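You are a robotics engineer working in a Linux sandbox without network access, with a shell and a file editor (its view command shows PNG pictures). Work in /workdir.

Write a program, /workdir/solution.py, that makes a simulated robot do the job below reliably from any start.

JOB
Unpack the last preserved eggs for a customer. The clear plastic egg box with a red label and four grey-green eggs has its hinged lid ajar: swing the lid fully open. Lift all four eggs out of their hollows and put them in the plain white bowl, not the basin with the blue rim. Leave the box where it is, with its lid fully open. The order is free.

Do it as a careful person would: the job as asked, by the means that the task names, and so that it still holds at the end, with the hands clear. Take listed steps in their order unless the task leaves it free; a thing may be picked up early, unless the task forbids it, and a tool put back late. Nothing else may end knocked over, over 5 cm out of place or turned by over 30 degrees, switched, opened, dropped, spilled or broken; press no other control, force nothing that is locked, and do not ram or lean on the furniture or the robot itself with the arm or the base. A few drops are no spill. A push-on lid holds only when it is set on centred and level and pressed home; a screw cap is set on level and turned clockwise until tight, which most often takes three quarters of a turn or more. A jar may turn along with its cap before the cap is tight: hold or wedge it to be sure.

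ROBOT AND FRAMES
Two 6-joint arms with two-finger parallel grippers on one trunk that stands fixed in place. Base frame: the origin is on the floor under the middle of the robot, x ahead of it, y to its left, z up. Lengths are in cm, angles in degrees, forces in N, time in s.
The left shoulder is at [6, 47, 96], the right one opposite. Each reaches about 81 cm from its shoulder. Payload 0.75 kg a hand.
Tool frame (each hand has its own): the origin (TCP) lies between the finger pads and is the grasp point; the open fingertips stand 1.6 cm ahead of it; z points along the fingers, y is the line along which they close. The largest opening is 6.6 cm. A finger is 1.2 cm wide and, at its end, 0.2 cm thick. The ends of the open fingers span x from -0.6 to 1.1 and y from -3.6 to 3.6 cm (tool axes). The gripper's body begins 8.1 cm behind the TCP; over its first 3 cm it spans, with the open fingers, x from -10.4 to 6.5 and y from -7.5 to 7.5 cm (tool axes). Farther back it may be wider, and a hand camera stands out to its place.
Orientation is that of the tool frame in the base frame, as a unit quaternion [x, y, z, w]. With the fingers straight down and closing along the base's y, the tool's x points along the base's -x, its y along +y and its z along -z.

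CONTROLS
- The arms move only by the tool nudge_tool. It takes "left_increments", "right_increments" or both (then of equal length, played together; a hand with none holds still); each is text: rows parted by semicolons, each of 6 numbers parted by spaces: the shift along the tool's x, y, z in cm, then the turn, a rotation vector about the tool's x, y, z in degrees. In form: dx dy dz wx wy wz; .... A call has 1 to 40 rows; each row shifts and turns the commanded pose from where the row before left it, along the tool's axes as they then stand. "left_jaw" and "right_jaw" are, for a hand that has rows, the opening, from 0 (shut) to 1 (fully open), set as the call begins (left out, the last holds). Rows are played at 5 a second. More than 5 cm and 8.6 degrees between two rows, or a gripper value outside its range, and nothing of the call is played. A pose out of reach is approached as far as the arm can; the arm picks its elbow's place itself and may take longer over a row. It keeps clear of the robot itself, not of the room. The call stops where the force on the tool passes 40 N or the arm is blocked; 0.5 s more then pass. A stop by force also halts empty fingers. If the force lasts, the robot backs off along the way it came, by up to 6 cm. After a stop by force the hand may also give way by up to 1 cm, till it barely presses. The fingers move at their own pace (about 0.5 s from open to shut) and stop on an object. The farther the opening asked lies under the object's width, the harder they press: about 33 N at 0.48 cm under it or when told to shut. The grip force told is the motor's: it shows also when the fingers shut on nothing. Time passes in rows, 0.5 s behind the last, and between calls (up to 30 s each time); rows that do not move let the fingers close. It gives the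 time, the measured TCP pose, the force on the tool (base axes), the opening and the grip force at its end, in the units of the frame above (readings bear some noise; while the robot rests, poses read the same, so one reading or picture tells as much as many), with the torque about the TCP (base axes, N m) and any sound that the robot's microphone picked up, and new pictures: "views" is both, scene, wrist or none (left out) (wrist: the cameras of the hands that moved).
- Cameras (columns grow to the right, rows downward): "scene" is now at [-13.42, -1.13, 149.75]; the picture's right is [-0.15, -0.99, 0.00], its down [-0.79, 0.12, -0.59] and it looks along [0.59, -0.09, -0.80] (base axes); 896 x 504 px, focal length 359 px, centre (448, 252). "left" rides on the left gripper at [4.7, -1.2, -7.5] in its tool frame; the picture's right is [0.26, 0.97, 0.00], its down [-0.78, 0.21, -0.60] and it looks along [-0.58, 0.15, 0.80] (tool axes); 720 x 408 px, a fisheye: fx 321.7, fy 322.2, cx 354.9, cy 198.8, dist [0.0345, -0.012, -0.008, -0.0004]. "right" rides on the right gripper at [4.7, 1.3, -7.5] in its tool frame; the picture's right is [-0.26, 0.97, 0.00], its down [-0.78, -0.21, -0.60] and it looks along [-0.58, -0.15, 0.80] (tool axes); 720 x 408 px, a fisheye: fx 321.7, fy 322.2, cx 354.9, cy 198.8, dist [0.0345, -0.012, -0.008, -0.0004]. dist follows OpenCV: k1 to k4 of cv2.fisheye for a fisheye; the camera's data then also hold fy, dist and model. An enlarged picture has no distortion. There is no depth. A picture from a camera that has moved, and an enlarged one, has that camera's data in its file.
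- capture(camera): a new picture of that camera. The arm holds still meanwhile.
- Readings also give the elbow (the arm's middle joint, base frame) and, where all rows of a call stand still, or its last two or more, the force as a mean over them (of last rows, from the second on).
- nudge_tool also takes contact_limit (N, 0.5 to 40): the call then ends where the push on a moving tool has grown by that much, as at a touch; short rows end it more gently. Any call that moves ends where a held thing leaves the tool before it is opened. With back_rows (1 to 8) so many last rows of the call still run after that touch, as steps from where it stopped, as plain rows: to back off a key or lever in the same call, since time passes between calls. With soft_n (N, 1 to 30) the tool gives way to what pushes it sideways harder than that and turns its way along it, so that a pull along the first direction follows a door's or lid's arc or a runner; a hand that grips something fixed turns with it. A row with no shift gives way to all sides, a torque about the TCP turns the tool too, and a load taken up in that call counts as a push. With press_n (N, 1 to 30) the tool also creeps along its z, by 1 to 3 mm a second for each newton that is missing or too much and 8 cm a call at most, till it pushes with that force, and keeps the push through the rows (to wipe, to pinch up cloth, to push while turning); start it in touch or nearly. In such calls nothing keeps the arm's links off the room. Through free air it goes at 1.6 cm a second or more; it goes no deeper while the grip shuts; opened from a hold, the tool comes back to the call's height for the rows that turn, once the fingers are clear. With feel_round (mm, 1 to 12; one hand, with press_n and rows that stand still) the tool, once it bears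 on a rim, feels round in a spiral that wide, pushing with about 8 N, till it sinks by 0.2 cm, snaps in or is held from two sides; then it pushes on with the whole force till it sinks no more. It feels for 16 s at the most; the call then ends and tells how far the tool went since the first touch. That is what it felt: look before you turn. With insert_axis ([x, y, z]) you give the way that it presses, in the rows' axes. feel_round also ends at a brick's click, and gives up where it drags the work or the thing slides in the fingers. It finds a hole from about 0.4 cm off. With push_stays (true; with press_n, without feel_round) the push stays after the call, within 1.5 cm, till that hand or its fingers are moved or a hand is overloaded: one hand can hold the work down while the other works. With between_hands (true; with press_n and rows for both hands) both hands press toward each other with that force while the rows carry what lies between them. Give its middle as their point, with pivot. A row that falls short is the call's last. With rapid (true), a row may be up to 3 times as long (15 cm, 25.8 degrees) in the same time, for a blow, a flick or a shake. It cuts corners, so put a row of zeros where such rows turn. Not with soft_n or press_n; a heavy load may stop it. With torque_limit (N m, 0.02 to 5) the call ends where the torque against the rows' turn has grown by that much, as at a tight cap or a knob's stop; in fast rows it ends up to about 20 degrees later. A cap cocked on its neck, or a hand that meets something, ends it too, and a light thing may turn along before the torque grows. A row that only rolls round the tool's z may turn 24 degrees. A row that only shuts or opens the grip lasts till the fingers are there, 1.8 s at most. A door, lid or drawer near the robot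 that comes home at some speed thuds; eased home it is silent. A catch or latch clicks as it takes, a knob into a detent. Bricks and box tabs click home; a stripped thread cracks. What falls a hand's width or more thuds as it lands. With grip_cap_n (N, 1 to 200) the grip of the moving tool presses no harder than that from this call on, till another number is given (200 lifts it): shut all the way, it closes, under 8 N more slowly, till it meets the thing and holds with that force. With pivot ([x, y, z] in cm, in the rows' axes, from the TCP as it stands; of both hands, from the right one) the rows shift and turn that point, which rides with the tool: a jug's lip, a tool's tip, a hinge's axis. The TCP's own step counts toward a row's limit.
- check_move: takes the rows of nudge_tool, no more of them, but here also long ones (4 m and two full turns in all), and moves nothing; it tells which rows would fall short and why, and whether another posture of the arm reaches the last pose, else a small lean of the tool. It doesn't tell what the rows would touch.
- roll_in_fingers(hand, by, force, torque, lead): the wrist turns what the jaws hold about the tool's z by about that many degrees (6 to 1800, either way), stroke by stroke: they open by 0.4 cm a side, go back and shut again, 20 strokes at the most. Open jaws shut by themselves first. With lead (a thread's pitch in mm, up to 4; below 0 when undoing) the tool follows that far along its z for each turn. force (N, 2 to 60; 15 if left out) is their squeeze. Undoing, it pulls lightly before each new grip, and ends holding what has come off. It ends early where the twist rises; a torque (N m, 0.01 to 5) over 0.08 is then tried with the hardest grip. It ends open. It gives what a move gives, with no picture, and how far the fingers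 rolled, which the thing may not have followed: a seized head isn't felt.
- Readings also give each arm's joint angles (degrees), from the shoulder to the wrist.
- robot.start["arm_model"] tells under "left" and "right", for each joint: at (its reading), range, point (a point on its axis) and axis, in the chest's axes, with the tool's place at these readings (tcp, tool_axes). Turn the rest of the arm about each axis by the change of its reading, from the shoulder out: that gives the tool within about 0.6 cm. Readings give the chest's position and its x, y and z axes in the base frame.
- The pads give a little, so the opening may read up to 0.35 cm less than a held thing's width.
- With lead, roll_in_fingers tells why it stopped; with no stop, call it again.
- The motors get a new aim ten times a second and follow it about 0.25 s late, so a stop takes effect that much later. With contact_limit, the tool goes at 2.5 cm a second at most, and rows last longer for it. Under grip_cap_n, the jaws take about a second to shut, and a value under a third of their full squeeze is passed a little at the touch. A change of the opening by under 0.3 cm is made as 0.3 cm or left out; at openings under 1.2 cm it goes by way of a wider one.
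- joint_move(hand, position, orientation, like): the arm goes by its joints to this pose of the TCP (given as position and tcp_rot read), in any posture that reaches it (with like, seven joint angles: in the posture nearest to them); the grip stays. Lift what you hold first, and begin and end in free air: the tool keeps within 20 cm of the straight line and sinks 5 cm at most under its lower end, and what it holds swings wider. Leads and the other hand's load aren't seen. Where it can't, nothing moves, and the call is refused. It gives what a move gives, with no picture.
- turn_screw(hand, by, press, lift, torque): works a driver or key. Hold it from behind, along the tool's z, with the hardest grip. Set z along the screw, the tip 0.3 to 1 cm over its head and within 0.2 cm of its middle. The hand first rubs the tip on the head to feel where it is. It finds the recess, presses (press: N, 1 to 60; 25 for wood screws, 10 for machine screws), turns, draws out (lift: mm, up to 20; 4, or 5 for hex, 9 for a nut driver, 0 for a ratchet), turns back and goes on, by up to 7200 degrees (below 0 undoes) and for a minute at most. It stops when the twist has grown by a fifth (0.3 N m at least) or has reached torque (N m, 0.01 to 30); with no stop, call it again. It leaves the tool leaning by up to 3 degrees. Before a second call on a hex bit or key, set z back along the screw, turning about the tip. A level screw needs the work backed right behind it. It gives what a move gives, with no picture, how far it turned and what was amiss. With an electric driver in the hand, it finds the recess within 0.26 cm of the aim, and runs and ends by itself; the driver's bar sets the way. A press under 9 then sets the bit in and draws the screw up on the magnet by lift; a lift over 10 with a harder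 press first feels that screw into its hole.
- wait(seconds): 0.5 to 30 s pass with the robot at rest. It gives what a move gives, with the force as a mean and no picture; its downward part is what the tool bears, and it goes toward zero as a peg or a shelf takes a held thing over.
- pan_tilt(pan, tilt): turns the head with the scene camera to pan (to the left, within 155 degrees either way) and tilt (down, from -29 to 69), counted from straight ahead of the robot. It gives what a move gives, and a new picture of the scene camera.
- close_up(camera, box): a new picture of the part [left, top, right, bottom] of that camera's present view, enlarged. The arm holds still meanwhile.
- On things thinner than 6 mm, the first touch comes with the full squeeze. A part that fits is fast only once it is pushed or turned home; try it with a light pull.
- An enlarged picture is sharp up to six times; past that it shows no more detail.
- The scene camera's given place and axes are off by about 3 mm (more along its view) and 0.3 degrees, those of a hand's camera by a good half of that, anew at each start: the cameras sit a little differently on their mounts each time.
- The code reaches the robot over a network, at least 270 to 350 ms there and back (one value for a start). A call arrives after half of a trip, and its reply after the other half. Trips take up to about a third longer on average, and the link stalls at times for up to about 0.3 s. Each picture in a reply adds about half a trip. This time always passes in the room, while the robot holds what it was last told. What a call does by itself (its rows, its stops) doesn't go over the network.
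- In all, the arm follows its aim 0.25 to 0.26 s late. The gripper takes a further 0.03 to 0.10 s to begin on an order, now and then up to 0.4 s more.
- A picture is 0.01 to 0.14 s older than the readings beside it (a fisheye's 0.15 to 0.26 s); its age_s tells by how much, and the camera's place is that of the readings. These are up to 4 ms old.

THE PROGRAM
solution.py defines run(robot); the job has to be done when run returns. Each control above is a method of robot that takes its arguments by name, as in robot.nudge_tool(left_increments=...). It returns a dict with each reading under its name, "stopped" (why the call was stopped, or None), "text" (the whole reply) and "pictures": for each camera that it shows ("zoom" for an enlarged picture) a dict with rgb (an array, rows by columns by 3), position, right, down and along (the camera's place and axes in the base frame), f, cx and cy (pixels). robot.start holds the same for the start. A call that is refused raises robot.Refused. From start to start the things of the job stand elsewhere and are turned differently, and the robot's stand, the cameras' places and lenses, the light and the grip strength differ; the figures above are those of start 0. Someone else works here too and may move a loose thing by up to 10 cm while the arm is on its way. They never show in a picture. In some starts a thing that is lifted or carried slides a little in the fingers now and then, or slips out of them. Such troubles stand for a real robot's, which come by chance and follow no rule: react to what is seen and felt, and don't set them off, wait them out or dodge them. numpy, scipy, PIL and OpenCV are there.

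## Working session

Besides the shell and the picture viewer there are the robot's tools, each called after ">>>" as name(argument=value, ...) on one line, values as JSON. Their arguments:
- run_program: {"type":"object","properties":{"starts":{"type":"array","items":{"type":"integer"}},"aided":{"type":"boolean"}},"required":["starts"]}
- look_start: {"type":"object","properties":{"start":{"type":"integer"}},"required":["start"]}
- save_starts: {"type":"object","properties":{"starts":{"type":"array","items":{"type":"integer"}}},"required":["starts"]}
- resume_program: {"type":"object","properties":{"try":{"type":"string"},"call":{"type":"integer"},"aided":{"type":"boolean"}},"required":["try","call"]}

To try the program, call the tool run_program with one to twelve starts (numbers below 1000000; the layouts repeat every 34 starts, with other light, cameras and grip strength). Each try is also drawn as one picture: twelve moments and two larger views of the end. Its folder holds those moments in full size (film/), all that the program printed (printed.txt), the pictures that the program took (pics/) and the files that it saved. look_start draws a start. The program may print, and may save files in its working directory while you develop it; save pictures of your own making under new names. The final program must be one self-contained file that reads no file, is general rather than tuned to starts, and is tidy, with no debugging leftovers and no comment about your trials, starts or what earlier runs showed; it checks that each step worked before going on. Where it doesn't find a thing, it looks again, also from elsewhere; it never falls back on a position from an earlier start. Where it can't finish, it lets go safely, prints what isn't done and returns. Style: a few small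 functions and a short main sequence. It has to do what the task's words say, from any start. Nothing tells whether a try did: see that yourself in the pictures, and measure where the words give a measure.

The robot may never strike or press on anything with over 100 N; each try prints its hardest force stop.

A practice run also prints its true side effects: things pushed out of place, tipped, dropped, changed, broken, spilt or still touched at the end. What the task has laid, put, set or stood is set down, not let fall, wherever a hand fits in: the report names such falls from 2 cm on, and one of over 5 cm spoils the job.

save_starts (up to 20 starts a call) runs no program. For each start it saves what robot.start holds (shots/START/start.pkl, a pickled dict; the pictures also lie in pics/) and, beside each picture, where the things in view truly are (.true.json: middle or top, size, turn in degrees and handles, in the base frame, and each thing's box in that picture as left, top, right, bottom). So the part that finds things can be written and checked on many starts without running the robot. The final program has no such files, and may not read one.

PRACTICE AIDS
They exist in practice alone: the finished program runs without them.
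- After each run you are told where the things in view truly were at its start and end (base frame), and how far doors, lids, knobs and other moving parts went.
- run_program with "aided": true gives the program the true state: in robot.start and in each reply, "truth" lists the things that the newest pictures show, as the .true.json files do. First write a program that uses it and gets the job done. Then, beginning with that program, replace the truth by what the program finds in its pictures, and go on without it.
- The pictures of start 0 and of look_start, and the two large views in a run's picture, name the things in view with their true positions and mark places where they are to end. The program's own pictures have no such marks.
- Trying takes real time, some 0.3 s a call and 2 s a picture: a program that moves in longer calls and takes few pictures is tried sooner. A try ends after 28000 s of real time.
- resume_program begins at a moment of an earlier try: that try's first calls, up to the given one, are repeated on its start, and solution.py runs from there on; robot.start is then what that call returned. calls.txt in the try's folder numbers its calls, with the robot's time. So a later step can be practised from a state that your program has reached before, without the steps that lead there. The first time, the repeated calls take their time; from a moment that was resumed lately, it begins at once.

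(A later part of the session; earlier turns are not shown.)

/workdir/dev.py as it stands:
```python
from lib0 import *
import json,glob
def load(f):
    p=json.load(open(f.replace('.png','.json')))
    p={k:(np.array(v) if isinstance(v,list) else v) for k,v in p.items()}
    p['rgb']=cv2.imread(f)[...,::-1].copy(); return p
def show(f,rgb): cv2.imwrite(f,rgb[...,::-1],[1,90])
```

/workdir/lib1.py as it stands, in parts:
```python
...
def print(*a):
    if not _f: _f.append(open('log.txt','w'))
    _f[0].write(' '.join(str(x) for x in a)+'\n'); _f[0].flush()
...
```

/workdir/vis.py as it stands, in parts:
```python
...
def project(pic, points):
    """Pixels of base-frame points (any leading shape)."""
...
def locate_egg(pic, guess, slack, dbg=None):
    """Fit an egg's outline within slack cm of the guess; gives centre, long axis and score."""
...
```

View /workdir/v/a.jpg

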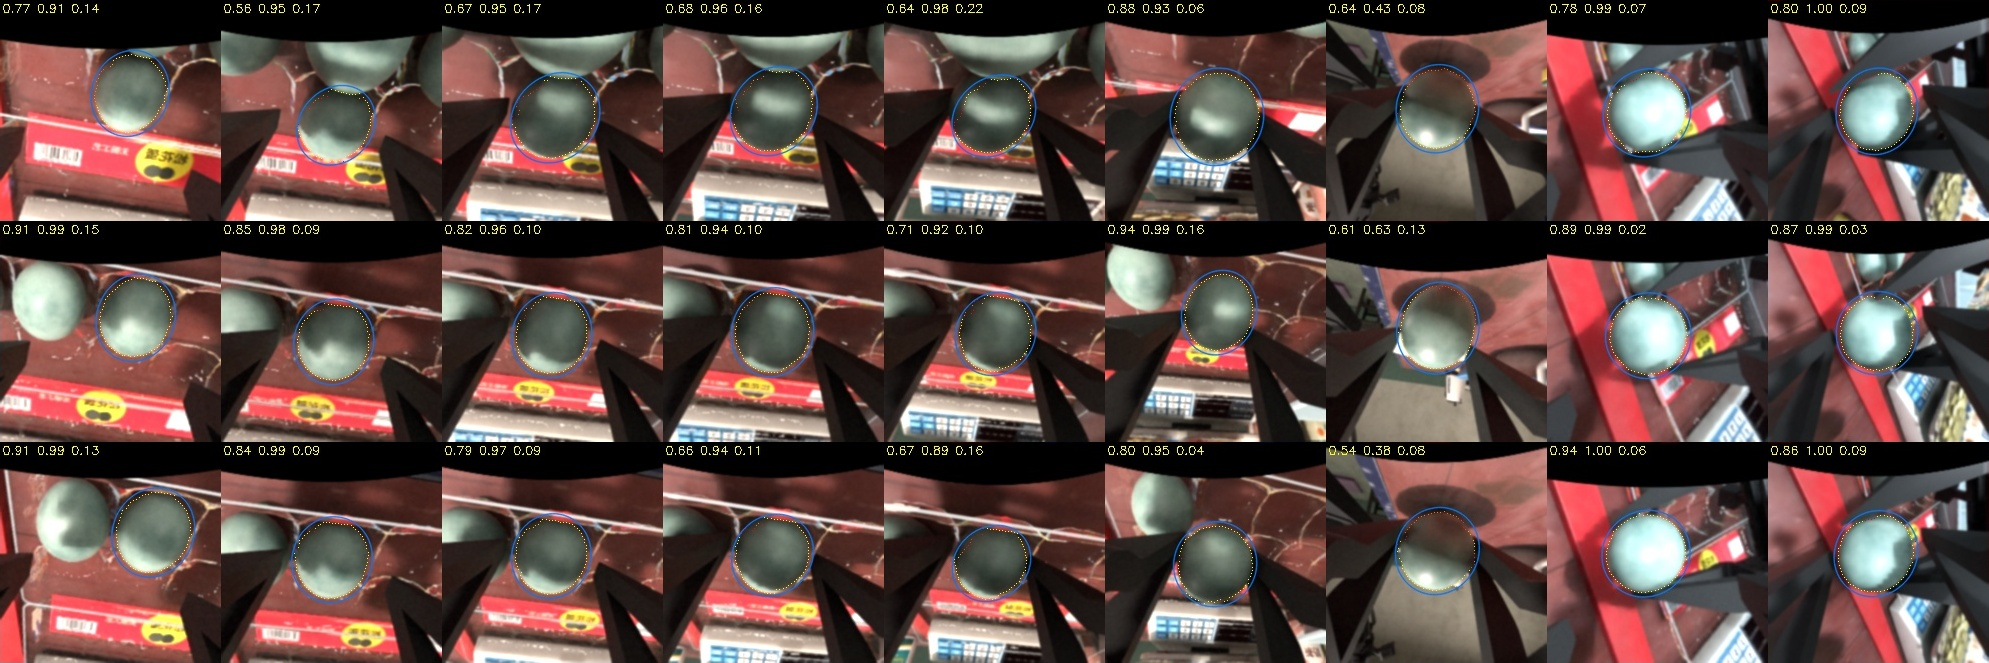

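```bash
cd /workdir; cat > truecam.py <<'E'
from dev import *
import vis
from scipy.optimize import least_squares
from scipy.ndimage import gaussian_filter as gf, binary_erosion
def moved(pic,x,c):
    R=Rot.from_rotvec(np.radians(x[:3])).as_matrix(); q=dict(pic)
    q['position']=c+x[3:]+R@(pic['position']-c)
    for k in('right','down','along'): q[k]=R@pic[k]
    return q
from scipy.ndimage import map_coordinates as mc
def smp(im,px): return np.stack([mc(im[...,k],[px[...,1],px[...,0]],order=1,mode='constant') for k in range(3)],-1)
class Map:
    def __init__(s,zoom,piv,eggs):
        d=[]
        for e in eggs:
            c,_,sc=vis.locate_egg(zoom,np.array(e,float),1.5); v=c-zoom['position']; d.append(zoom['position']+v*(87.47-zoom['position'][2])/v[2]-[e[0],e[1],87.47])
        zoom=dict(zoom); zoom['position']=zoom['position']-np.mean(d,0); piv=np.array(piv,float)
        def grid(o,a,b,la,lb):
            A,B=np.meshgrid(np.arange(*la,.08),np.arange(*lb,.08)); return o+A[...,None]*np.array(a)+B[...,None]*np.array(b)
        u=np.array([.985,0,.174]); n=np.array([.174,0,-.985])
        s.P=[grid(piv+2.8*n,u,[0,1,0],(3.2,7.8),(-12,12)),
             grid(piv+[14.65,0,1.85],[.923,0,.385],[0,1,0],(-1.2,4.5),(-11.5,11)),
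             grid(piv+[0,0,-.05],[1,0,0],[0,1,0],(-13.6,-12.2),(3,15.2)),grid(piv+[0,0,-.05],[1,0,0],[0,1,0],(-13.6,0),(13.9,15.2)),grid(piv+[0,0,-.05],[1,0,0],[0,1,0],(-13.6,0),(-15.2,-13.9))]
        s.T=[smp(zoom['rgb'].astype(float),vis.project(zoom,P)) for P in s.P]
    def fit(s,pic,tcp,x0=None):
        im=pic['rgb'].astype(float); ok=(gf(im.max(-1),1.5)>42).astype(float); ok=binary_erosion(ok>0,iterations=4).astype(float)
        def band(I,M,sg):
            I=I[...,1]; a=gf(I*M,sg)/(gf(M,sg)+1e-3); b=gf(I*M,3*sg)/(gf(M,3*sg)+1e-3); d=(a-b)*M; return d/(np.sqrt((d**2).sum()/(M.sum()+1))+3)
        def res(x,sg,Ms):
            q=moved(pic,x,tcp); out=[]
            for P,T,M in zip(s.P,s.T,Ms):
                I=smp(im,vis.project(q,P)); out.append((band(I,M,sg)-band(T,M,sg))[::2,::2].ravel())
            return np.r_[np.concatenate(out),x[3:]*.5]
        best=None
        for x in x0:
            x=np.array(x,float)
            for sg in (10,5,2.5,1.5):
                q=moved(pic,x,tcp); Ms=[]
                for P in s.P:
                    px=vis.project(q,P); Ms.append(mc(ok,[px[...,1],px[...,0]],order=0))
                r=least_squares(res,x,args=(sg,Ms),diff_step=None,x_scale=[1,1,1,.3,.3,.3],max_nfev=12,loss='soft_l1'); x=r.x
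            c=(r.fun**2).sum()/sum(M[::2,::2].sum() for M in Ms)
            if best is None or c<best[1]: best=(x,c)
        return best
def toolpose(pic,side='left'):
    m=pickle.load(open('shots/0/start.pkl','rb')); return m
if __name__=='__main__':
    M=Map(load('runs/005_start31/pics/015_zoom.png'),[49.8,21.9,87.8],[[40.5,21.9,87.5],[40.6,16.4,87.5],[40.6,11.0,87.5],[46.4,16.5,87.5]])
    for fs in (sorted(glob.glob('runs/005_start31/pics/*left.png'))[1:7],sorted(glob.glob('runs/006_start31/pics/*left.png'))[1:7]):
      x=np.array([2,-4,0,.3,0,0])
      for f in fs:
        p=load(f); A=np.stack([p['right'],p['down'],p['along']],1); B=np.array([[0.26,0.97,0],[-.78,.21,-.6],[-.58,.15,.8]]).T
        tcp=p['position']-A@B.T@np.array([4.7,-1.27,-7.5])
        x,c=M.fit(p,tcp,[x,[2,-4,0,.3,0,0],[-3,2,0,-1,-1,1]]); print(f[-24:],tcp,x,round(c,2),flush=True)
E
time python3 truecam.py
```

```text
tart31/pics/016_left.png [ 46.5   16.86 101.71] [ 4.42 -6.58 -0.04 -0.83  0.09  0.17] 0.49
tart31/pics/017_left.png [46.68 16.67 96.09] [ 3.17 -6.13 -1.01 -0.05 -0.68  1.54] 0.42
tart31/pics/019_left.png [46.71 16.59 92.68] [ 3.63 -5.03 -2.06 -0.03 -0.64  1.09] 0.23
tart31/pics/021_left.png [ 41.04  21.6  100.42] [ 5.19 -2.53 -0.93  0.72 -1.86  0.76] 0.54
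tart31/pics/022_left.png [40.78 21.79 96.16] [ 3.98 -4.25 -2.46  0.27 -0.55  1.26] 0.26
tart31/pics/024_left.png [40.85 21.78 92.65] [ 3.38 -4.74 -3.09  0.21 -0.59  1.01] 0.27
tart31/pics/008_left.png [44.16 16.42 95.59] [ 2.6  -5.21 -3.24 -0.18 -1.28  0.79] 0.24
tart31/pics/011_left.png [44.44 17.58 90.64] [ 2.27 -4.66 -3.97 -0.34 -1.49  0.84] 0.41
tart31/pics/017_left.png [46.56 18.31 88.42] [ 2.37 -4.56 -4.48 -0.33 -1.41  0.72] 0.5
tart31/pics/020_left.png [46.98 18.55 88.03] [ 2.38 -4.51 -4.56 -0.35 -1.38  0.71] 0.48
tart31/pics/024_left.png [47.43 18.52 87.09] [ 2.22 -4.44 -5.09 -0.39 -1.25  0.73] 0.5
tart31/pics/029_left.png [47.39 18.72 91.8 ] [ 3.22 -4.85 -2.62 -0.08 -1.65  0.66] 0.47
real	5m24.891s
user	7m45.580s
sys	0m0.589s
```

```bash
cd /workdir; R=runs/006_start31/pics; ls $R | grep -E 'left.png' | tr '\n' ' '; python3 - <<'E'
from dev import *
fs=sorted(glob.glob('runs/006_start31/pics/*left.png'))
ims=[]
for i in (4,5,6,11,12,13):
    im=cv2.imread(fs[i])[10:310,170:530]; im=(255*(im/255.)**.55).astype(np.uint8); im=cv2.resize(im,None,fx=1.6,fy=1.6,interpolation=cv2.INTER_CUBIC); cv2.putText(im,fs[i][-12:],(3,14),0,.5,(0,255,255)); ims.append(im)
cv2.imwrite('v/a.jpg',np.vstack([np.hstack(ims[:3]),np.hstack(ims[3:])]))
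E
sed -E 's/ +/ /g; s/ rerr \[[^]]*\]//' runs/006_start31/log.txt | awk '/EGG 1/,/lift/' | cut -c1-150
```

```text
000_left.png 008_left.png 011_left.png 017_left.png 020_left.png 024_left.png 029_left.png 032_left.png 067_left.png 069_left.png 075_left.png 078_left.png 084_left.png 090_left.png 093_left.png 122_left.png 127_left.png 132_left.png 136_left.png 142_left.png 147_left.png 149_left.png 176_left.png 181_left.png 184_left.png 187_left.png 191_left.png 196_left.png 198_left.png EGG 1 [40.6 21.9 87.5]
 left t 99.7 cmd [38.23 21.9 95.04] err [ 0.07 -0.09 -0.03] F [0.4, -1.1, 5.8] w 6.61 0.0 q [44.6, 4.3, 0.0, 108.7, -17.1, 53.7, 53.0] 
 see [39.88 23.32 86.32] tool [1.48 1.52 8.7 ] 0.9
 sh left t 102.3 cmd [38.46 23.42 91.08] err [ 0.13 -0.16 -0.05] F [0.0, -0.4, 6.5] w 5.39 0.1 q [42.7, 6.4, 0.0, 114.4, -18.9, 45.9, 54.1] 
 see [40.47 23.63 86.56] tool [-0.23 0.37 4.85] 0.83
 sh left t 104.3 cmd [39.61 23.79 89.64] err [ 0. -0.11 -0.16] F [-2.9, 1.0, 4.9] w 5.39 0.1 q [41.1, 8.9, 0.0, 114.4, -19.2, 43.3, 53.6] 
 sh left t 105.6 cmd [39.73 23.73 89.64] err [-0.06 0.04 -0.26] F [-5.4, 3.4, 3.2] w 5.39 0.0 q [40.9, 9.0, 0.0, 114.4, -19.2, 43.3, 53.5] 
 sh left t 106.8 cmd [39.8 23.59 89.64] err [-0.12 0.19 -0.32] F [-6.6, 5.5, 3.0] w 5.39 0.1 q [40.9, 9.2, 0.0, 114.3, -19.1, 43.3, 53.5] 
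 sh left t 108.0 cmd [39.85 23.44 89.64] err [-0.05 0.21 -0.42] F [-9.8, 8.3, 1.4] w 5.39 0.2 q [40.9, 9.5, 0.0, 114.0, -19.1, 43.3, 53.5] 
 see [40.83 23.68 86.53] tool [-0.07 0.01 2.88] 0.79
 sh left t 109.8 cmd [40.51 23.46 89.04] err [-0.26 0.17 -0.4 ] F [-9.5, 6.5, 1.8] w 5.39 0.0 q [40.5, 10.8, 0.0, 113.4, -19.1, 42.6, 53.3] 
 sh left t 111.0 cmd [40.72 23.49 89.02] err [-0.23 0.18 -0.44] F [-9.8, 6.7, 2.2] w 5.39 0.1 q [40.2, 11.1, 0.0, 113.1, -19.1, 42.5, 52.9] 
 see [40.81 23.62 86.64] tool [ 0.34 -0.07 1.93] 0.76
 sh left t 112.9 cmd [41.07 23.43 88.05] err [-0.09 -0.04 0.16] F [-11.7, 8.5, 10.1] w 5.35 0.0 q [40.0, 12.0, 0.0, 112.8, -19.3, 41.2, 52.9] 
 sh left t 114.2 cmd [40.93 23.65 87.45] err [ 0.18 -0.25 0.52] F [-3.4, -1.0, 17.6] w 5.39 0.0 q [39.9, 12.3, 0.0, 113.0, -19.9, 40.4, 53.4] 
 sh left t 115.4 cmd [40.66 23.86 87.09] err [ 0.45 -0.42 0.88] F [0.5, -4.9, 20.6] w 5.39 0.1 q [39.9, 12.0, 0.0, 113.7, -20.5, 39.4, 53.9] 
 sh left t 116.7 cmd [40.39 24.03 86.73] err [ 0.69 -0.56 1.27] F [1.0, -5.7, 24.3] w 5.42 0.5 q [39.9, 11.6, 0.0, 114.4, -21.1, 38.4, 54.1] 
 final [41.11 23.76 86.55] tool [0.51 0.31 1.36] 0.66
 TRUTH lid [170.0] box [([43.7, 22.1, 86.4], -90.0, 0)] eggs [([40.7, 22.2, 87.4], 0), ([40.9, 16.2, 87.5], 6), ([40.8, 11.3, 87.4], 0), ([42.4, -18.9
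grip left t 124.5 cmd [40.39 24.03 86.73] err [ 0.68 -0.54 1.28] F [-1.8, -2.4, 21.2] w 5.35 8.2 q [40.0, 11.6, 0.0, 114.5, -21.2, 38.3, 54.1] 
lift left t 126.9 cmd [40.39 24.03 93.73] err [-0.15 0.19 -1.91] F [1.5, -1.8, -9.8] w 4.38 10.1 q [39.7, 7.9, 0.0, 110.2, -16.3, 50.1, 48.8] 
```

View /workdir/v/a.jpg

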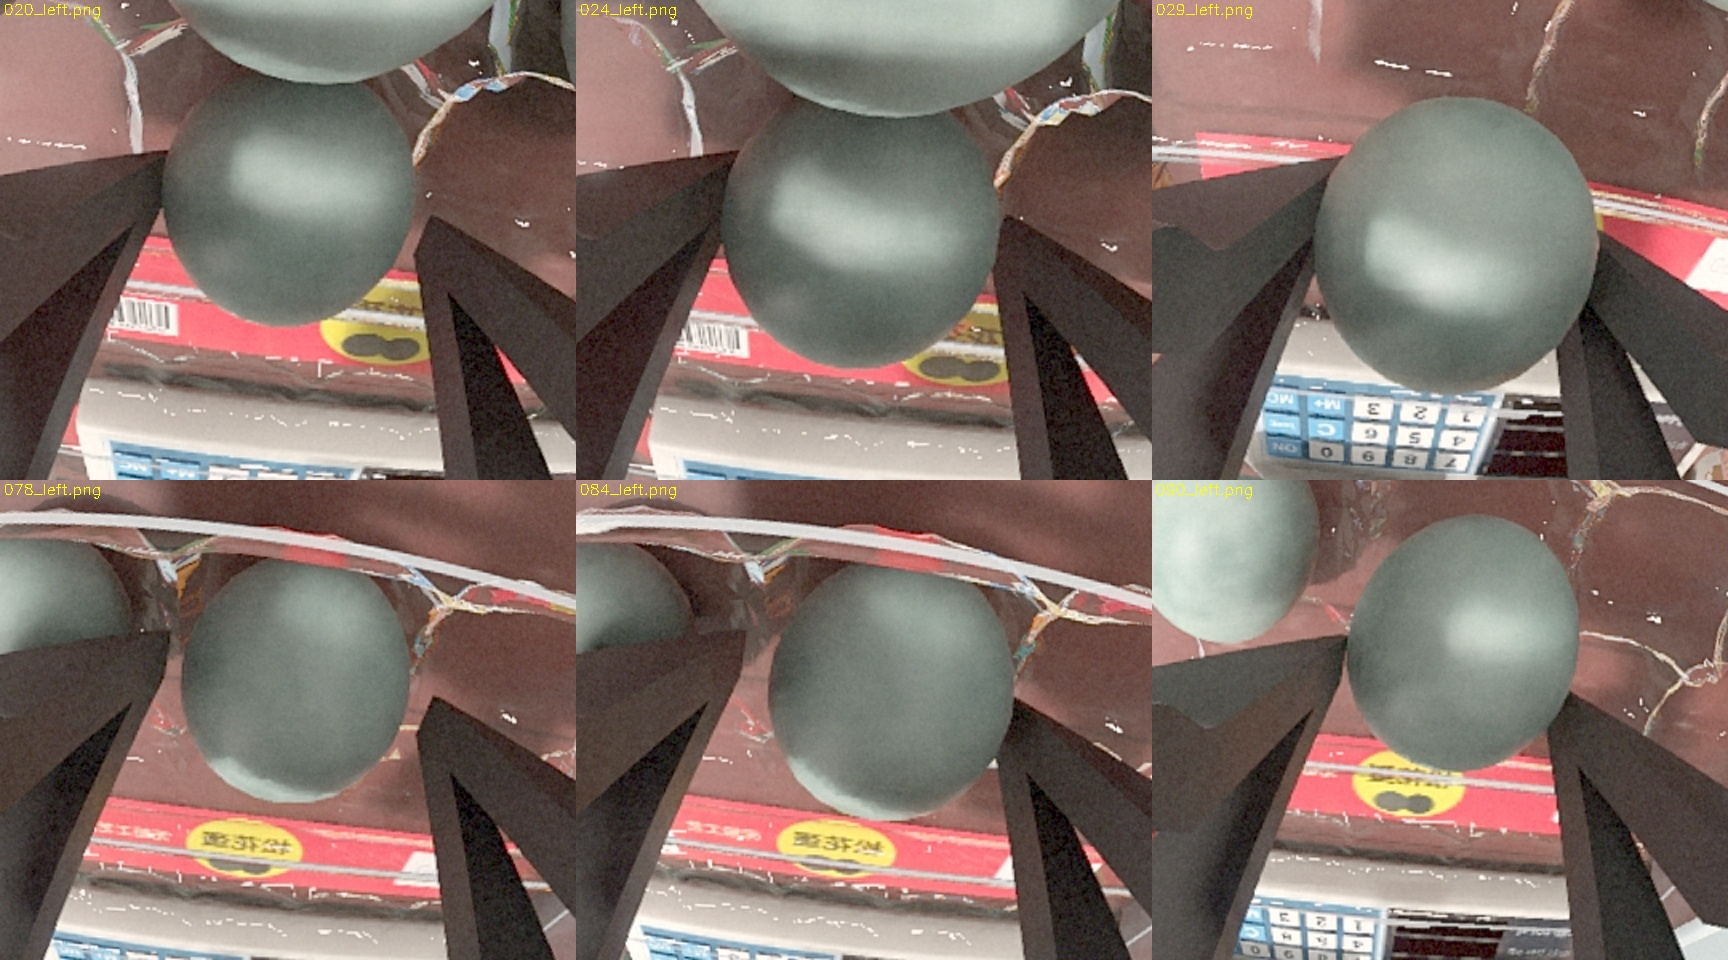

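```bash
cd /workdir && ls && cat vis.py lib1.py e4.py
```

```text
dev.py
e1.py
e2.py
e3.py
e4.py
kin.py
lg.sh
lib0.py
lib1.py
lidfit.py
m.py
mont.py
pics
pnp0.py
runs
shots
solution.py
start0
t_egg.py
t_tip.py
tab.py
truecam.py
v
vis.py
import cv2
import numpy as np
from scipy.optimize import least_squares
from scipy.spatial.transform import Rotation

EGG_R, EGG_LONG = 2.23, 2.7


def unit(v):
    v = np.asarray(v, float)
    return v / np.linalg.norm(v, axis=-1, keepdims=True)


def project(pic, points):
    """Pixels of base-frame points (any leading shape)."""
    rel = np.asarray(points, float) - pic["position"]
    x, y, z = rel @ pic["right"], rel @ pic["down"], rel @ pic["along"]
    if pic.get("model") == "fisheye":
        r = np.maximum(np.hypot(x, y), 1e-9)
        t = np.arctan2(r, z)
        scale = t * np.polyval(np.r_[pic["dist"][::-1], 1], t * t) / r
    else:
        scale = 1 / np.maximum(z, 1e-6)
    return np.stack([pic["f"] * x * scale + pic["cx"] - 0.5,
                     pic.get("fy", pic["f"]) * y * scale + pic["cy"] - 0.5], -1)


def sample(image, pixels):
    px = np.asarray(pixels, np.float32)
    return cv2.remap(image, px[..., 0], px[..., 1], cv2.INTER_LINEAR)


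def egg_colour(rgb):
    """0 to 1: how well each pixel fits the eggs' grey-green."""
    r, g, b = np.moveaxis(rgb.astype(np.float32), -1, 0)
    green, blue = (g - r) / (g + r + 20), (b - g) / (b + g + 20)
    return (np.clip((green + 0.01) / 0.05, 0, 1) * np.clip((0.26 - green) / 0.06, 0, 1)
            * np.clip((0.1 - np.abs(blue + 0.03)) / 0.04, 0, 1) * np.clip((g - 25) / 20, 0, 1))


def locate_egg(pic, guess, slack, dbg=None):
    """Fit an egg's outline within slack cm of the guess; gives centre, long axis and score."""
    size, half = 36.0, 110
    along = unit(guess - pic["position"])
    right = unit(np.cross(pic["down"], along))
    down = np.cross(along, right)
    far = np.linalg.norm(guess - pic["position"])
    f = size * np.sqrt(far ** 2 - EGG_R ** 2) / EGG_R
    u, v = np.meshgrid(*[np.arange(-half, half + 1) / f] * 2)
    px = project(pic, pic["position"] + along + u[..., None] * right + v[..., None] * down)
    image = pic["rgb"].astype(np.float32)
    shrink = pic["f"] / f
    if shrink > 1.2:
        image = cv2.GaussianBlur(image, (0, 0), 0.45 * shrink)
    view = cv2.GaussianBlur(sample(image, px), (0, 0), 0.8)
    seen = cv2.erode(sample(np.ones(image.shape[:2], np.float32), px), np.ones((7, 7))) > 0.99
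    like = egg_colour(view)
    root = np.sqrt(view)

    angles = np.linspace(0, 2 * np.pi, 72, endpoint=False)
    ring = np.stack([np.cos(angles), np.sin(angles)], -1)

    def edges(outline, normal, offsets):
        line = outline[:, None] + normal[:, None] * offsets[:, None] + half
        step = sample(root, line - 1.5 * normal[:, None]) - sample(root, line + 1.5 * normal[:, None])
        strength = np.linalg.norm(step, axis=-1) + 1.5 * np.maximum(step[..., 1] - step[..., 0], 0)
        inside = sample(like, line - 4 * normal[:, None])
        return strength * (0.25 + 0.75 * inside) * sample(seen.astype(np.float32), line)

    def shape(p):
        stretch = np.array([[p[3], p[4]], [p[4], -p[3]]])
        grow = np.hypot(p[3], p[4])
        matrix = p[2] * (np.eye(2) * (1 + grow) + stretch)
        return matrix, np.linalg.inv(matrix)

    def refine(p):
        for reach in (7, 5, 3, 3):
            matrix, inverse = shape(p)
            outline, normal = p[:2] + ring @ matrix, unit(ring @ inverse)
            offsets = np.arange(-reach, reach + 0.1, 0.25)
            profile = edges(outline, normal, offsets)
            best = profile.argmax(1)
            weight = np.minimum(profile.max(1) / 2.0, 1) * (best > 0) * (best < len(offsets) - 1)
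            points = outline + normal * offsets[best][:, None]

            def misses(q):
                return (np.linalg.norm((points - q[:2]) @ shape(q)[1], axis=1) - 1) * q[2]

            def cost(q):
                soft = reach / 5
                miss = misses(q) / soft
                return np.r_[weight * np.sign(miss) * np.sqrt(np.log1p(miss ** 2)),
                             (np.hypot(q[3], q[4]) - 0.075) / 0.03, (q[2] - size) / 8]
            p = least_squares(cost, p, x_scale=[1, 1, 1, 0.03, 0.03], max_nfev=20).x
        yy, xx = np.mgrid[-half:half + 1, -half:half + 1]
        disc = (np.hypot(xx - p[0], yy - p[1]) < 0.9 * p[2]) & seen
        fill = like[disc].mean() if disc.any() else 0.0
        return p, np.mean(weight * np.exp(-misses(p) ** 2 / 2)), fill, points, weight

    reach_px = min(slack * size / EGG_R, half - 1.2 * size)
    yy, xx = np.mgrid[-half:half + 1, -half:half + 1]
    off = np.hypot(xx, yy)
    seeds = []
    for radius in size * np.array([0.96, 1.08, 1.2]):
        inner = (off < radius - 2).astype(np.float32)[half - 54:half + 55, half - 54:half + 55]
        outer = ((off > radius + 2) & (off < radius + 9)).astype(np.float32)[half - 54:half + 55, half - 54:half + 55]
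        blob = cv2.filter2D(like, -1, inner / inner.sum() - outer / outer.sum())
        blob = np.where(off <= reach_px, blob - 0.15 * (off / reach_px) ** 2, -9)
        row, col = np.unravel_index(blob.argmax(), blob.shape)
        seeds.append((blob.max(), [col - half, row - half, radius / 1.08, 0.01, 0.01]))
    starts = [max(seeds)[1], [0, 0, size, 0.01, 0.01]]
    fits = [refine(np.array(p, float)) for p in starts]
    p, outline_seen, fill, points, weight = max(fits, key=lambda r: r[1] * r[2])
    sight = unit(along + (p[0] * right + p[1] * down) / f)
    slant = sight @ along
    centre = pic["position"] + sight * EGG_R * np.hypot(1, f / p[2] / slant ** 1.5)
    turn = np.arctan2(p[4], p[3]) / 2
    axis = np.cos(turn) * right + np.sin(turn) * down
    if dbg is not None:
        im = np.clip(view * 1.2, 0, 255).astype(np.uint8).copy()
        for q, w in zip(points, weight):
            cv2.circle(im, tuple(np.round(q + half).astype(int).tolist()), 0, (255, int(255 * w), 0), -1)
        cv2.polylines(im, [np.round((p[:2] + 1.12 * ring @ shape(p)[0] + half) * 8).astype(np.int32)], True, (0, 120, 255), 1, cv2.LINE_AA, 3)
        cv2.putText(im, "%.2f %.2f %.2f" % (outline_seen, fill, 2 * np.hypot(p[3], p[4])), (2, 12), 0, 0.4, (255, 255, 0))
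        dbg.append(im)
    return centre, axis, outline_seen * fill
import numpy as np, cv2, pickle
from scipy.spatial.transform import Rotation as Rot
np.set_printoptions(precision=2,suppress=True,linewidth=160)
DOWN=np.array([[-1.,0,0],[0,1,0],[0,0,-1]])
def rot(axis,deg): return Rot.from_rotvec(np.array(axis,float)/np.linalg.norm(axis)*np.radians(deg)).as_matrix()
def rv(R): return np.degrees(Rot.from_matrix(R).as_rotvec())
_f=[]
def print(*a):
    if not _f: _f.append(open('log.txt','w'))
    _f[0].write(' '.join(str(x) for x in a)+'\n'); _f[0].flush()
class Bot:
    def __init__(s,robot):
        s.r=robot; s.last=robot.start; s.log=[]
        s.cmd={h:s.pose(h) for h in ('left','right')}
    def pose(s,h): return np.array(s.last[h+'_position']),Rot.from_quat(s.last[h+'_tcp_rot']).as_matrix()
    def rows(s,start,way,step=3.,turn=6.):
        p,R=start; out=[]
        for q,S in way:
            q=np.array(q,float); w=Rot.from_matrix(R.T@S).as_rotvec()
            n=int(max(1,np.ceil(np.linalg.norm(q-p)/step),np.ceil(np.degrees(np.linalg.norm(w))/turn)))
            for i in range(n):
                Ri=R@Rot.from_rotvec(w*i/n).as_matrix()
                out.append(np.r_[Ri.T@(q-p)/n,np.degrees(w)/n])
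            p,R=q,S
        return out
    def txt(s,rows): return '; '.join(' '.join('%.4f'%v for v in r) for r in rows)
    def note(s,res,tag=''):
        s.last=res
        s.log.append((tag,{k:v for k,v in res.items() if k not in('pictures',)},{h:s.cmd[h] for h in s.cmd}))
        return res
    def go(s,h,way,jaw=None,step=3.,turn=6.,hold=0,tag='',**kw):
        if isinstance(way,tuple): way=[way]
        rows=s.rows(s.cmd[h],way,step,turn)+[np.zeros(6)]*hold
        for i in range(0,len(rows),40):
            a={h+'_increments':s.txt(rows[i:i+40])}
            if jaw is not None: a[h+'_jaw']=jaw
            res=s.r.nudge_tool(**a,**kw)
            if res['stopped']: break
        s.cmd[h]=(np.array(way[-1][0],float),way[-1][1])
        s.note(res,tag)
        p,R=s.pose(h)
        print(tag,h,'t',res['time_s'],'cmd',s.cmd[h][0],'err',p-s.cmd[h][0],'rerr',rv(R@s.cmd[h][1].T),'F',res[h+'_contact_force'],'w',res[h+'_width'],res[h+'_grasp_force'],'q',res[h+'_joint angles'],res['stopped'] or '', res.get('sound',''))
        if res['stopped']: s.cmd[h]=(p,R)
        return res
    def dump(s): pickle.dump(s.log,open('log.pkl','wb'))
def thing(res,name): return [t for t in (res['truth']['things'] if isinstance(res['truth'],dict) else res['truth']) if t['name']==name]
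def zoom(b,P,half):
    pic=b.scene; u,v=project(pic,P)
    return b.r.close_up(camera='scene',box=[int(u-half*16/9),int(v-half),int(u+half*16/9),int(v+half)])
def state(r):
    print('    TRUTH lid',[t['now'] for t in thing(r,'large egg box lid')],'box',[(t['centre'],t['yaw'],t['tilt']) for t in thing(r,'large egg box')],'eggs',[(t['centre'],t['tilt']) for t in thing(r,'large preserved egg')])
DBG=[]
def shift(b,h,target,tol=.1,n=4,**kw):
    for i in range(n):
        p,_=b.pose(h); miss=target-p
        if i:
            miss[2]=min(miss[2],0) if miss[2]<.4 else miss[2]
            if np.linalg.norm(miss)<tol: break
        r=b.go(h,(b.cmd[h][0]+miss,b.cmd[h][1]),step=1,hold=1,tag='  sh',**kw)
        if r['stopped']: break
def servo(b,h,egg,seat,backs,jaw):
    slack=2.5
    for back in backs:
        pic=b.r.capture(camera=h)['pictures'][h]; p,R=b.pose(h)
        c,a,s=locate_egg(pic,egg,slack,DBG); print('  see',c,'tool',R.T@(c-p),round(s,2))
        if s>.3: egg=c; slack=1.2
        shift(b,h,egg-R@(np.array(seat)+[0,0,back]),jaw=jaw)
    pic=b.r.capture(camera=h)['pictures'][h]; p,R=b.pose(h)
    c,a,s=locate_egg(pic,egg,slack,DBG); print('  final',c,'tool',R.T@(c-p),round(s,2))
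    return egg
def inhand(b,h,seat):
    pic=b.r.capture(camera=h)['pictures'][h]; p,R=b.pose(h)
    c,a,s=locate_egg(pic,p+R@seat,1.2,DBG); print('  inhand',R.T@(c-p),round(s,2)); return R.T@(c-p)
def run(robot):
    b=Bot(robot); r=robot.start
    piv=np.array(thing(r,'large egg box lid')[0]['pivot']); box=piv-[6.4,0,1.4]
    bowl=np.array(thing(r,'noodle bowl')[0]['centre'])
    eggs=sorted([t['centre'] for t in thing(r,'large preserved egg')],key=lambda c:(-round(c[0]/3),-c[1]))
    b.go('right',([28,-42,112],DOWN))
    r=robot.pan_tilt(pan=0,tilt=47); b.scene=r['pictures']['scene']
    def pose(x,z,t,back=0):
        R=rot([0,1,0],-t)@DOWN
        return piv+[x,6,z]-(1.6+back)*R[:,2],R
    b.go('left',[pose(-10.3,2.4,60,14),pose(-10.3,2.4,60,5)],jaw=0)
    b.go('left',[pose(-10.3,2.4,60),pose(-8.6,6.5,60),pose(-4.4,10,50),pose(0,10.5,40),pose(5,8,32),pose(7.5,3.5,30),pose(7.9,-.5,30)],step=1.2,turn=4)
    b.go('left',[pose(6,4,30),pose(-3,14,20)])
    P=rot([0,1,0],-20)@DOWN
    HL=rot([1,0,0],-55)@rot([0,0,1],-90)@DOWN; HR=rot([1,0,0],55)@DOWN
    H=np.array([box[0]+1,2,99]); seatL=np.array([.35,0,.9]); seatR=np.array([.3,0,.4])
    for k,e in enumerate(eggs):
        e=np.array(e); print('EGG',k,e)
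        b.go('left',[(e-P@(seatL+[0,0,12]),P),(e-P@(seatL+[0,0,7]),P)],jaw=1,hold=1)
        servo(b,'left',e,seatL,(4,2.2,1.2,0),5.3/6.6)
        state(zoom(b,e,45))
        b.go('left',b.cmd['left'],jaw=0,hold=5,grip_cap_n=10,tag='grip')
        p=b.cmd['left'][0]
        b.go('left',(p+[0,0,7],P),step=1,hold=1,tag='lift'); m=inhand(b,'left',seatL)
        b.go('left',[(p+[0,0,12],P),(H-HL@m,HL)],step=2,turn=5,hold=1,tag='present'); m=inhand(b,'left',m)
        p,R=b.pose('left'); c=p+R@m
        b.go('right',[(c-HR@(seatR+[0,0,14]),HR),(c-HR@(seatR+[0,0,8]),HR)],jaw=1,hold=1)
        servo(b,'right',c,seatR,(4.5,2.2,0),1)
        state(zoom(b,c,70))
        b.go('right',b.cmd['right'],jaw=0,hold=5,grip_cap_n=10,tag='take')
        b.go('left',b.cmd['left'],jaw=1,hold=2,tag='give')
        b.go('left',(b.cmd['left'][0]-HL[:,2]*10,HL),step=1.5); m=inhand(b,'right',seatR)
        b.go('left',(box+[-6,12,22],P))
        spot=bowl+[(0,2,0),(0,-3.5,0),(4,0,0),(-4,0,0)][k]; spot[2]=97
        b.go('right',[(spot+[0,0,4],DOWN),(spot,DOWN)],step=2,turn=5,hold=1,views='both'); m=inhand(b,'right',m)
        b.go('right',(spot-[0,0,4],DOWN),step=1)
        b.go('right',(spot-[0,0,9.5],DOWN),step=.3,contact_limit=4,tag='lower',views='both'); state(zoom(b,bowl,55))
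        print(b.last['text'][:300].replace('\n',' '))
        r=b.go('right',b.cmd['right'],jaw=.88,hold=3,tag='open')
        b.go('right',[(spot+[0,0,4],DOWN)],step=1.5,views='wrist')
        b.go('right',([28,-42,112],DOWN))
        state(zoom(b,bowl,55))
    b.dump()
    while len(DBG)%10: DBG.append(DBG[0]*0)
    cv2.imwrite('dbg.jpg',np.vstack([np.hstack(DBG[i:i+10]) for i in range(0,len(DBG),10)])[...,::-1])
```

```bash
cd /workdir && cat dev.py t_egg.py m.py lg.sh kin.py; ls runs runs/006_start31 shots/0 shots/0/pics; cat shots/0/pics/*scene*.true.json | head -c 6000
```

```text
from lib0 import *
import json,glob
def load(f):
    p=json.load(open(f.replace('.png','.json')))
    p={k:(np.array(v) if isinstance(v,list) else v) for k,v in p.items()}
    p['rgb']=cv2.imread(f)[...,::-1].copy(); return p
def show(f,rgb): cv2.imwrite(f,rgb[...,::-1],[1,90])
from dev import *
import vis,time
def sheet(f,ims,cols=8):
    ims=list(ims)
    while len(ims)%cols: ims.append(np.zeros_like(ims[0]))
    show(f,np.vstack([np.hstack(ims[i:i+cols]) for i in range(0,len(ims),cols)]))
if __name__=='__main__':
  dbg=[]
  for run in ('runs/005_start31','runs/005_start28'):
    L=pickle.load(open(run+'/log.pkl','rb')); L=[l for l in L if l[0]]
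    eggs=[np.array(t['centre']) for t in thing(L[0][1],'large preserved egg')]
    eggs=[np.array(t['centre']) for t in thing(pickle.load(open(run+'/log.pkl','rb'))[-1][1],'large preserved egg')]
    z=load(sorted(glob.glob(run+'/pics/*zoom.png'))[-1])
    for e in eggs:
        t=time.time(); c,a,s=vis.locate_egg(z,e+[.5,-.5,0],2,dbg); d=c-z['position']; g=z['position']+d*(87.47-z['position'][2])/d[2]
        print('scene',c-e,g-e,a,round(s,2),round(time.time()-t,2))
    for l,f in zip(L,sorted(glob.glob(run+'/pics/*left.png'))[1:]):
        p=load(f); e=min(eggs,key=lambda e:np.linalg.norm(e[:2]-l[2]['left'][0][:2]))
        c,a,s=vis.locate_egg(p,e,2.5,dbg); print(f[-12:],np.round(l[1]['left_position'][2]-e[2],1),c-e,a,round(s,2))
  sheet('v/a.jpg',dbg)
import cv2,numpy as np,sys
# m.py out cols width files...
out,cols,w=sys.argv[1],int(sys.argv[2]),int(sys.argv[3]); ims=[]
for f in sys.argv[4:]:
    crop=None
    if '@' in f: f,c=f.split('@'); crop=[int(x) for x in c.split(',')]
    im=cv2.imread(f)
    if crop: im=im[crop[1]:crop[3],crop[0]:crop[2]]
    im=cv2.resize(im,(w,int(im.shape[0]*w/im.shape[1])),interpolation=cv2.INTER_AREA if w<im.shape[1] else cv2.INTER_CUBIC)
    cv2.putText(im,'/'.join(f.split('/')[-3:]).replace('/pics','').replace('.png','').replace('start','s'),(3,14),0,.45,(0,255,255),1); ims.append(im)
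h=max(i.shape[0] for i in ims); ims=[cv2.copyMakeBorder(i,0,h-i.shape[0],0,0,0) for i in ims]
while len(ims)%cols: ims.append(np.zeros_like(ims[0]))
cv2.imwrite(out,np.vstack([np.hstack(ims[i:i+cols]) for i in range(0,len(ims),cols)]),[1,90])
# compact log view
sed -E 's/ rerr \[[^]]*\]//; s/ q \[[^]]*\]//; s/ +/ /g' "$1"
import pickle,numpy as np,json
from scipy.spatial.transform import Rotation as Rot
d=pickle.load(open('shots/0/start.pkl','rb'))
AM=d['arm_model']
def fk(side,q,links=False):
    m=AM[side]; R=np.eye(3); t=np.zeros(3); pts=[]
    for i in range(7):
        a=np.array(m['axis'][i]); p=np.array(m['point'][i])
        pts.append(R@p+t+[0,0,96])
        if not a.any(): continue
        Ri=Rot.from_rotvec(a/np.linalg.norm(a)*np.radians(q[i]-m['at'][i])).as_matrix()
        t=t+R@(p-Ri@p); R=R@Ri
    out=R@m['tcp']+t+[0,0,96], R@np.array(m['tool_axes']).T
    return (*out,pts) if links else out
if __name__=='__main__':
    np.set_printoptions(precision=2,suppress=True)
    for side in ('left','right'):
        p,R,pts=fk(side,[0,0,0,90,0,0,0],True); print(p,'\n',R,'\n',np.array(pts))
    for s in range(34):
        T=json.load(open(f'shots/{s}/pics/000_scene.true.json'))['things']
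        e=np.array([t['centre'][:2] for t in T if 'preserved' in t['name']]); b=np.array([t['centre'][:2] for t in T if 'bowl' in t['name']][0])
        L=np.array([6,47]);Rr=np.array([6,-47])
        print(s,'L eggs',np.sort(np.linalg.norm(e-L,axis=1)).round(0),'L bowl',np.linalg.norm(b-L).round(0),'| R eggs',np.sort(np.linalg.norm(e-Rr,axis=1)).round(0),'R bowl',np.linalg.norm(b-Rr).round(0))
runs:
003_start25
004_start0
005_start0
005_start24
005_start28
005_start31
006_start31

runs/006_start31:
calls.txt
dbg.jpg
film
film.png
log.pkl
log.txt
pics
printed.txt
solution.py

shots/0:
pics
start.pkl

shots/0/pics:
000_left.json
000_left.png
000_left.true.json
000_right.json
000_right.png
000_right.true.json
000_scene.json
000_scene.png
000_scene.true.json
{"time_s": 0.0, "things": [{"name": "large egg box lid", "centre": [44.8, 16.9, 92.2], "handles": [[38.0, 16.9, 93.2]], "moves": "turns", "axis": [0.0, 1.0, 0.0], "pivot": [49.9, 16.9, 87.8], "now": 23.6, "shut_open": [0.0, 170.0], "box": [250, 189, 394, 236]}, {"name": "large preserved egg", "centre": [40.6, 16.9, 87.5], "size": [4.5, 5.4, 4.5], "yaw": -91.0, "tilt": 0, "foot_top_z": [85.2, 89.7], "box": [320, 224, 341, 247]}, {"name": "noodle bowl", "centre": [44.5, -12.7, 89.2], "size": [19.0, 18.7, 8.5], "yaw": 56.0, "tilt": 0, "foot_top_z": [85.0, 93.5], "box": [417, 162, 501, 226]}, {"name": "large preserved egg", "centre": [40.7, 11.5, 87.5], "size": [4.5, 5.4, 4.5], "yaw": 90.0, "tilt": 0, "foot_top_z": [85.2, 89.7], "box": [345, 222, 365, 244]}, {"name": "large preserved egg", "centre": [40.7, 6.1, 87.5], "size": [4.5, 5.4, 4.5], "yaw": -90.0, "tilt": 0, "foot_top_z": [85.2, 89.7], "box": [369, 218, 389, 241]}, {"name": "large preserved egg", "centre": [46.4, 11.5, 87.5], "size": [4.5, 5.4, 4.5], "yaw": 90.0, "tilt":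 0, "foot_top_z": [85.2, 89.7], "box": [345, 203, 365, 223]}, {"name": "large egg box", "centre": [43.5, 16.9, 86.4], "size": [28.2, 12.2, 2.8], "yaw": -90.0, "tilt": 0, "foot_top_z": [85.0, 87.7], "box": [260, 198, 397, 256]}, {"name": "sweet rice cracker pack", "centre": [43.6, 38.1, 89.2], "size": [8.6, 11.8, 1.9], "yaw": -88.0, "tilt": 15, "foot_top_z": [86.6, 91.7], "box": [208, 205, 251, 259]}, {"name": "sweet rice cracker pack", "centre": [43.4, 38.3, 86.7], "size": [8.6, 11.8, 1.9], "yaw": -92.0, "tilt": 7, "foot_top_z": [84.9, 88.5], "box": [208, 216, 251, 264]}, {"name": "sweet rice cracker pack", "centre": [52.4, 38.6, 88.4], "size": [8.6, 11.8, 1.9], "yaw": -86.0, "tilt": 4, "foot_top_z": [87.0, 89.9], "box": [213, 187, 257, 225]}, {"name": "white tray", "centre": [46.6, 43.5, 88.7], "size": [24.3, 31.4, 7.5], "yaw": -89.0, "tilt": 0, "foot_top_z": [85.0, 92.5], "box": [115, 162, 267, 288]}, {"name": "sweet rice cracker pack", "centre": [53.4, 38.6, 86.2], "size": [8.6, 11.8, 1.9], "yaw": -89.0, "tilt": 0, "foot_top_z": [85.3, 87.2], "box": [241, 190, 257, 218]}, {"name": "one key", "centre": [64.6, 16.4, 89.6], "handles": [[64.6, 16.4, 89.7]], "moves": "slides", "axis": [0.38, 0.0, -0.92], "now": -0.0, "shut_open": [0.0, 0.2], "box": [330, 155, 338, 161]}, {"name": "bottle cap", "centre": [66.5, 37.4, 105.3], "size": [3.2, 3.2, 1.8], "yaw": -78.0, "tilt": 0, "foot_top_z": [104.4, 106.2]}, {"name": "two key", "centre": [64.6, 14.1, 89.6], "handles": [[64.6, 14.1, 89.7]], "moves": "slides", "axis": [0.38, 0.0, -0.92], "now": -0.0, "shut_open": [0.0, 0.2], "box": [339, 154, 347, 161]}, {"name": "three key", "centre": [64.6, 11.7, 89.6], "handles": [[64.6, 11.7, 89.7]], "moves": "slides", "axis": [0.38, 0.0, -0.92], "now": -0.0, "shut_open": [0.0, 0.2], "box": [348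, 153, 356, 160]}]}
```

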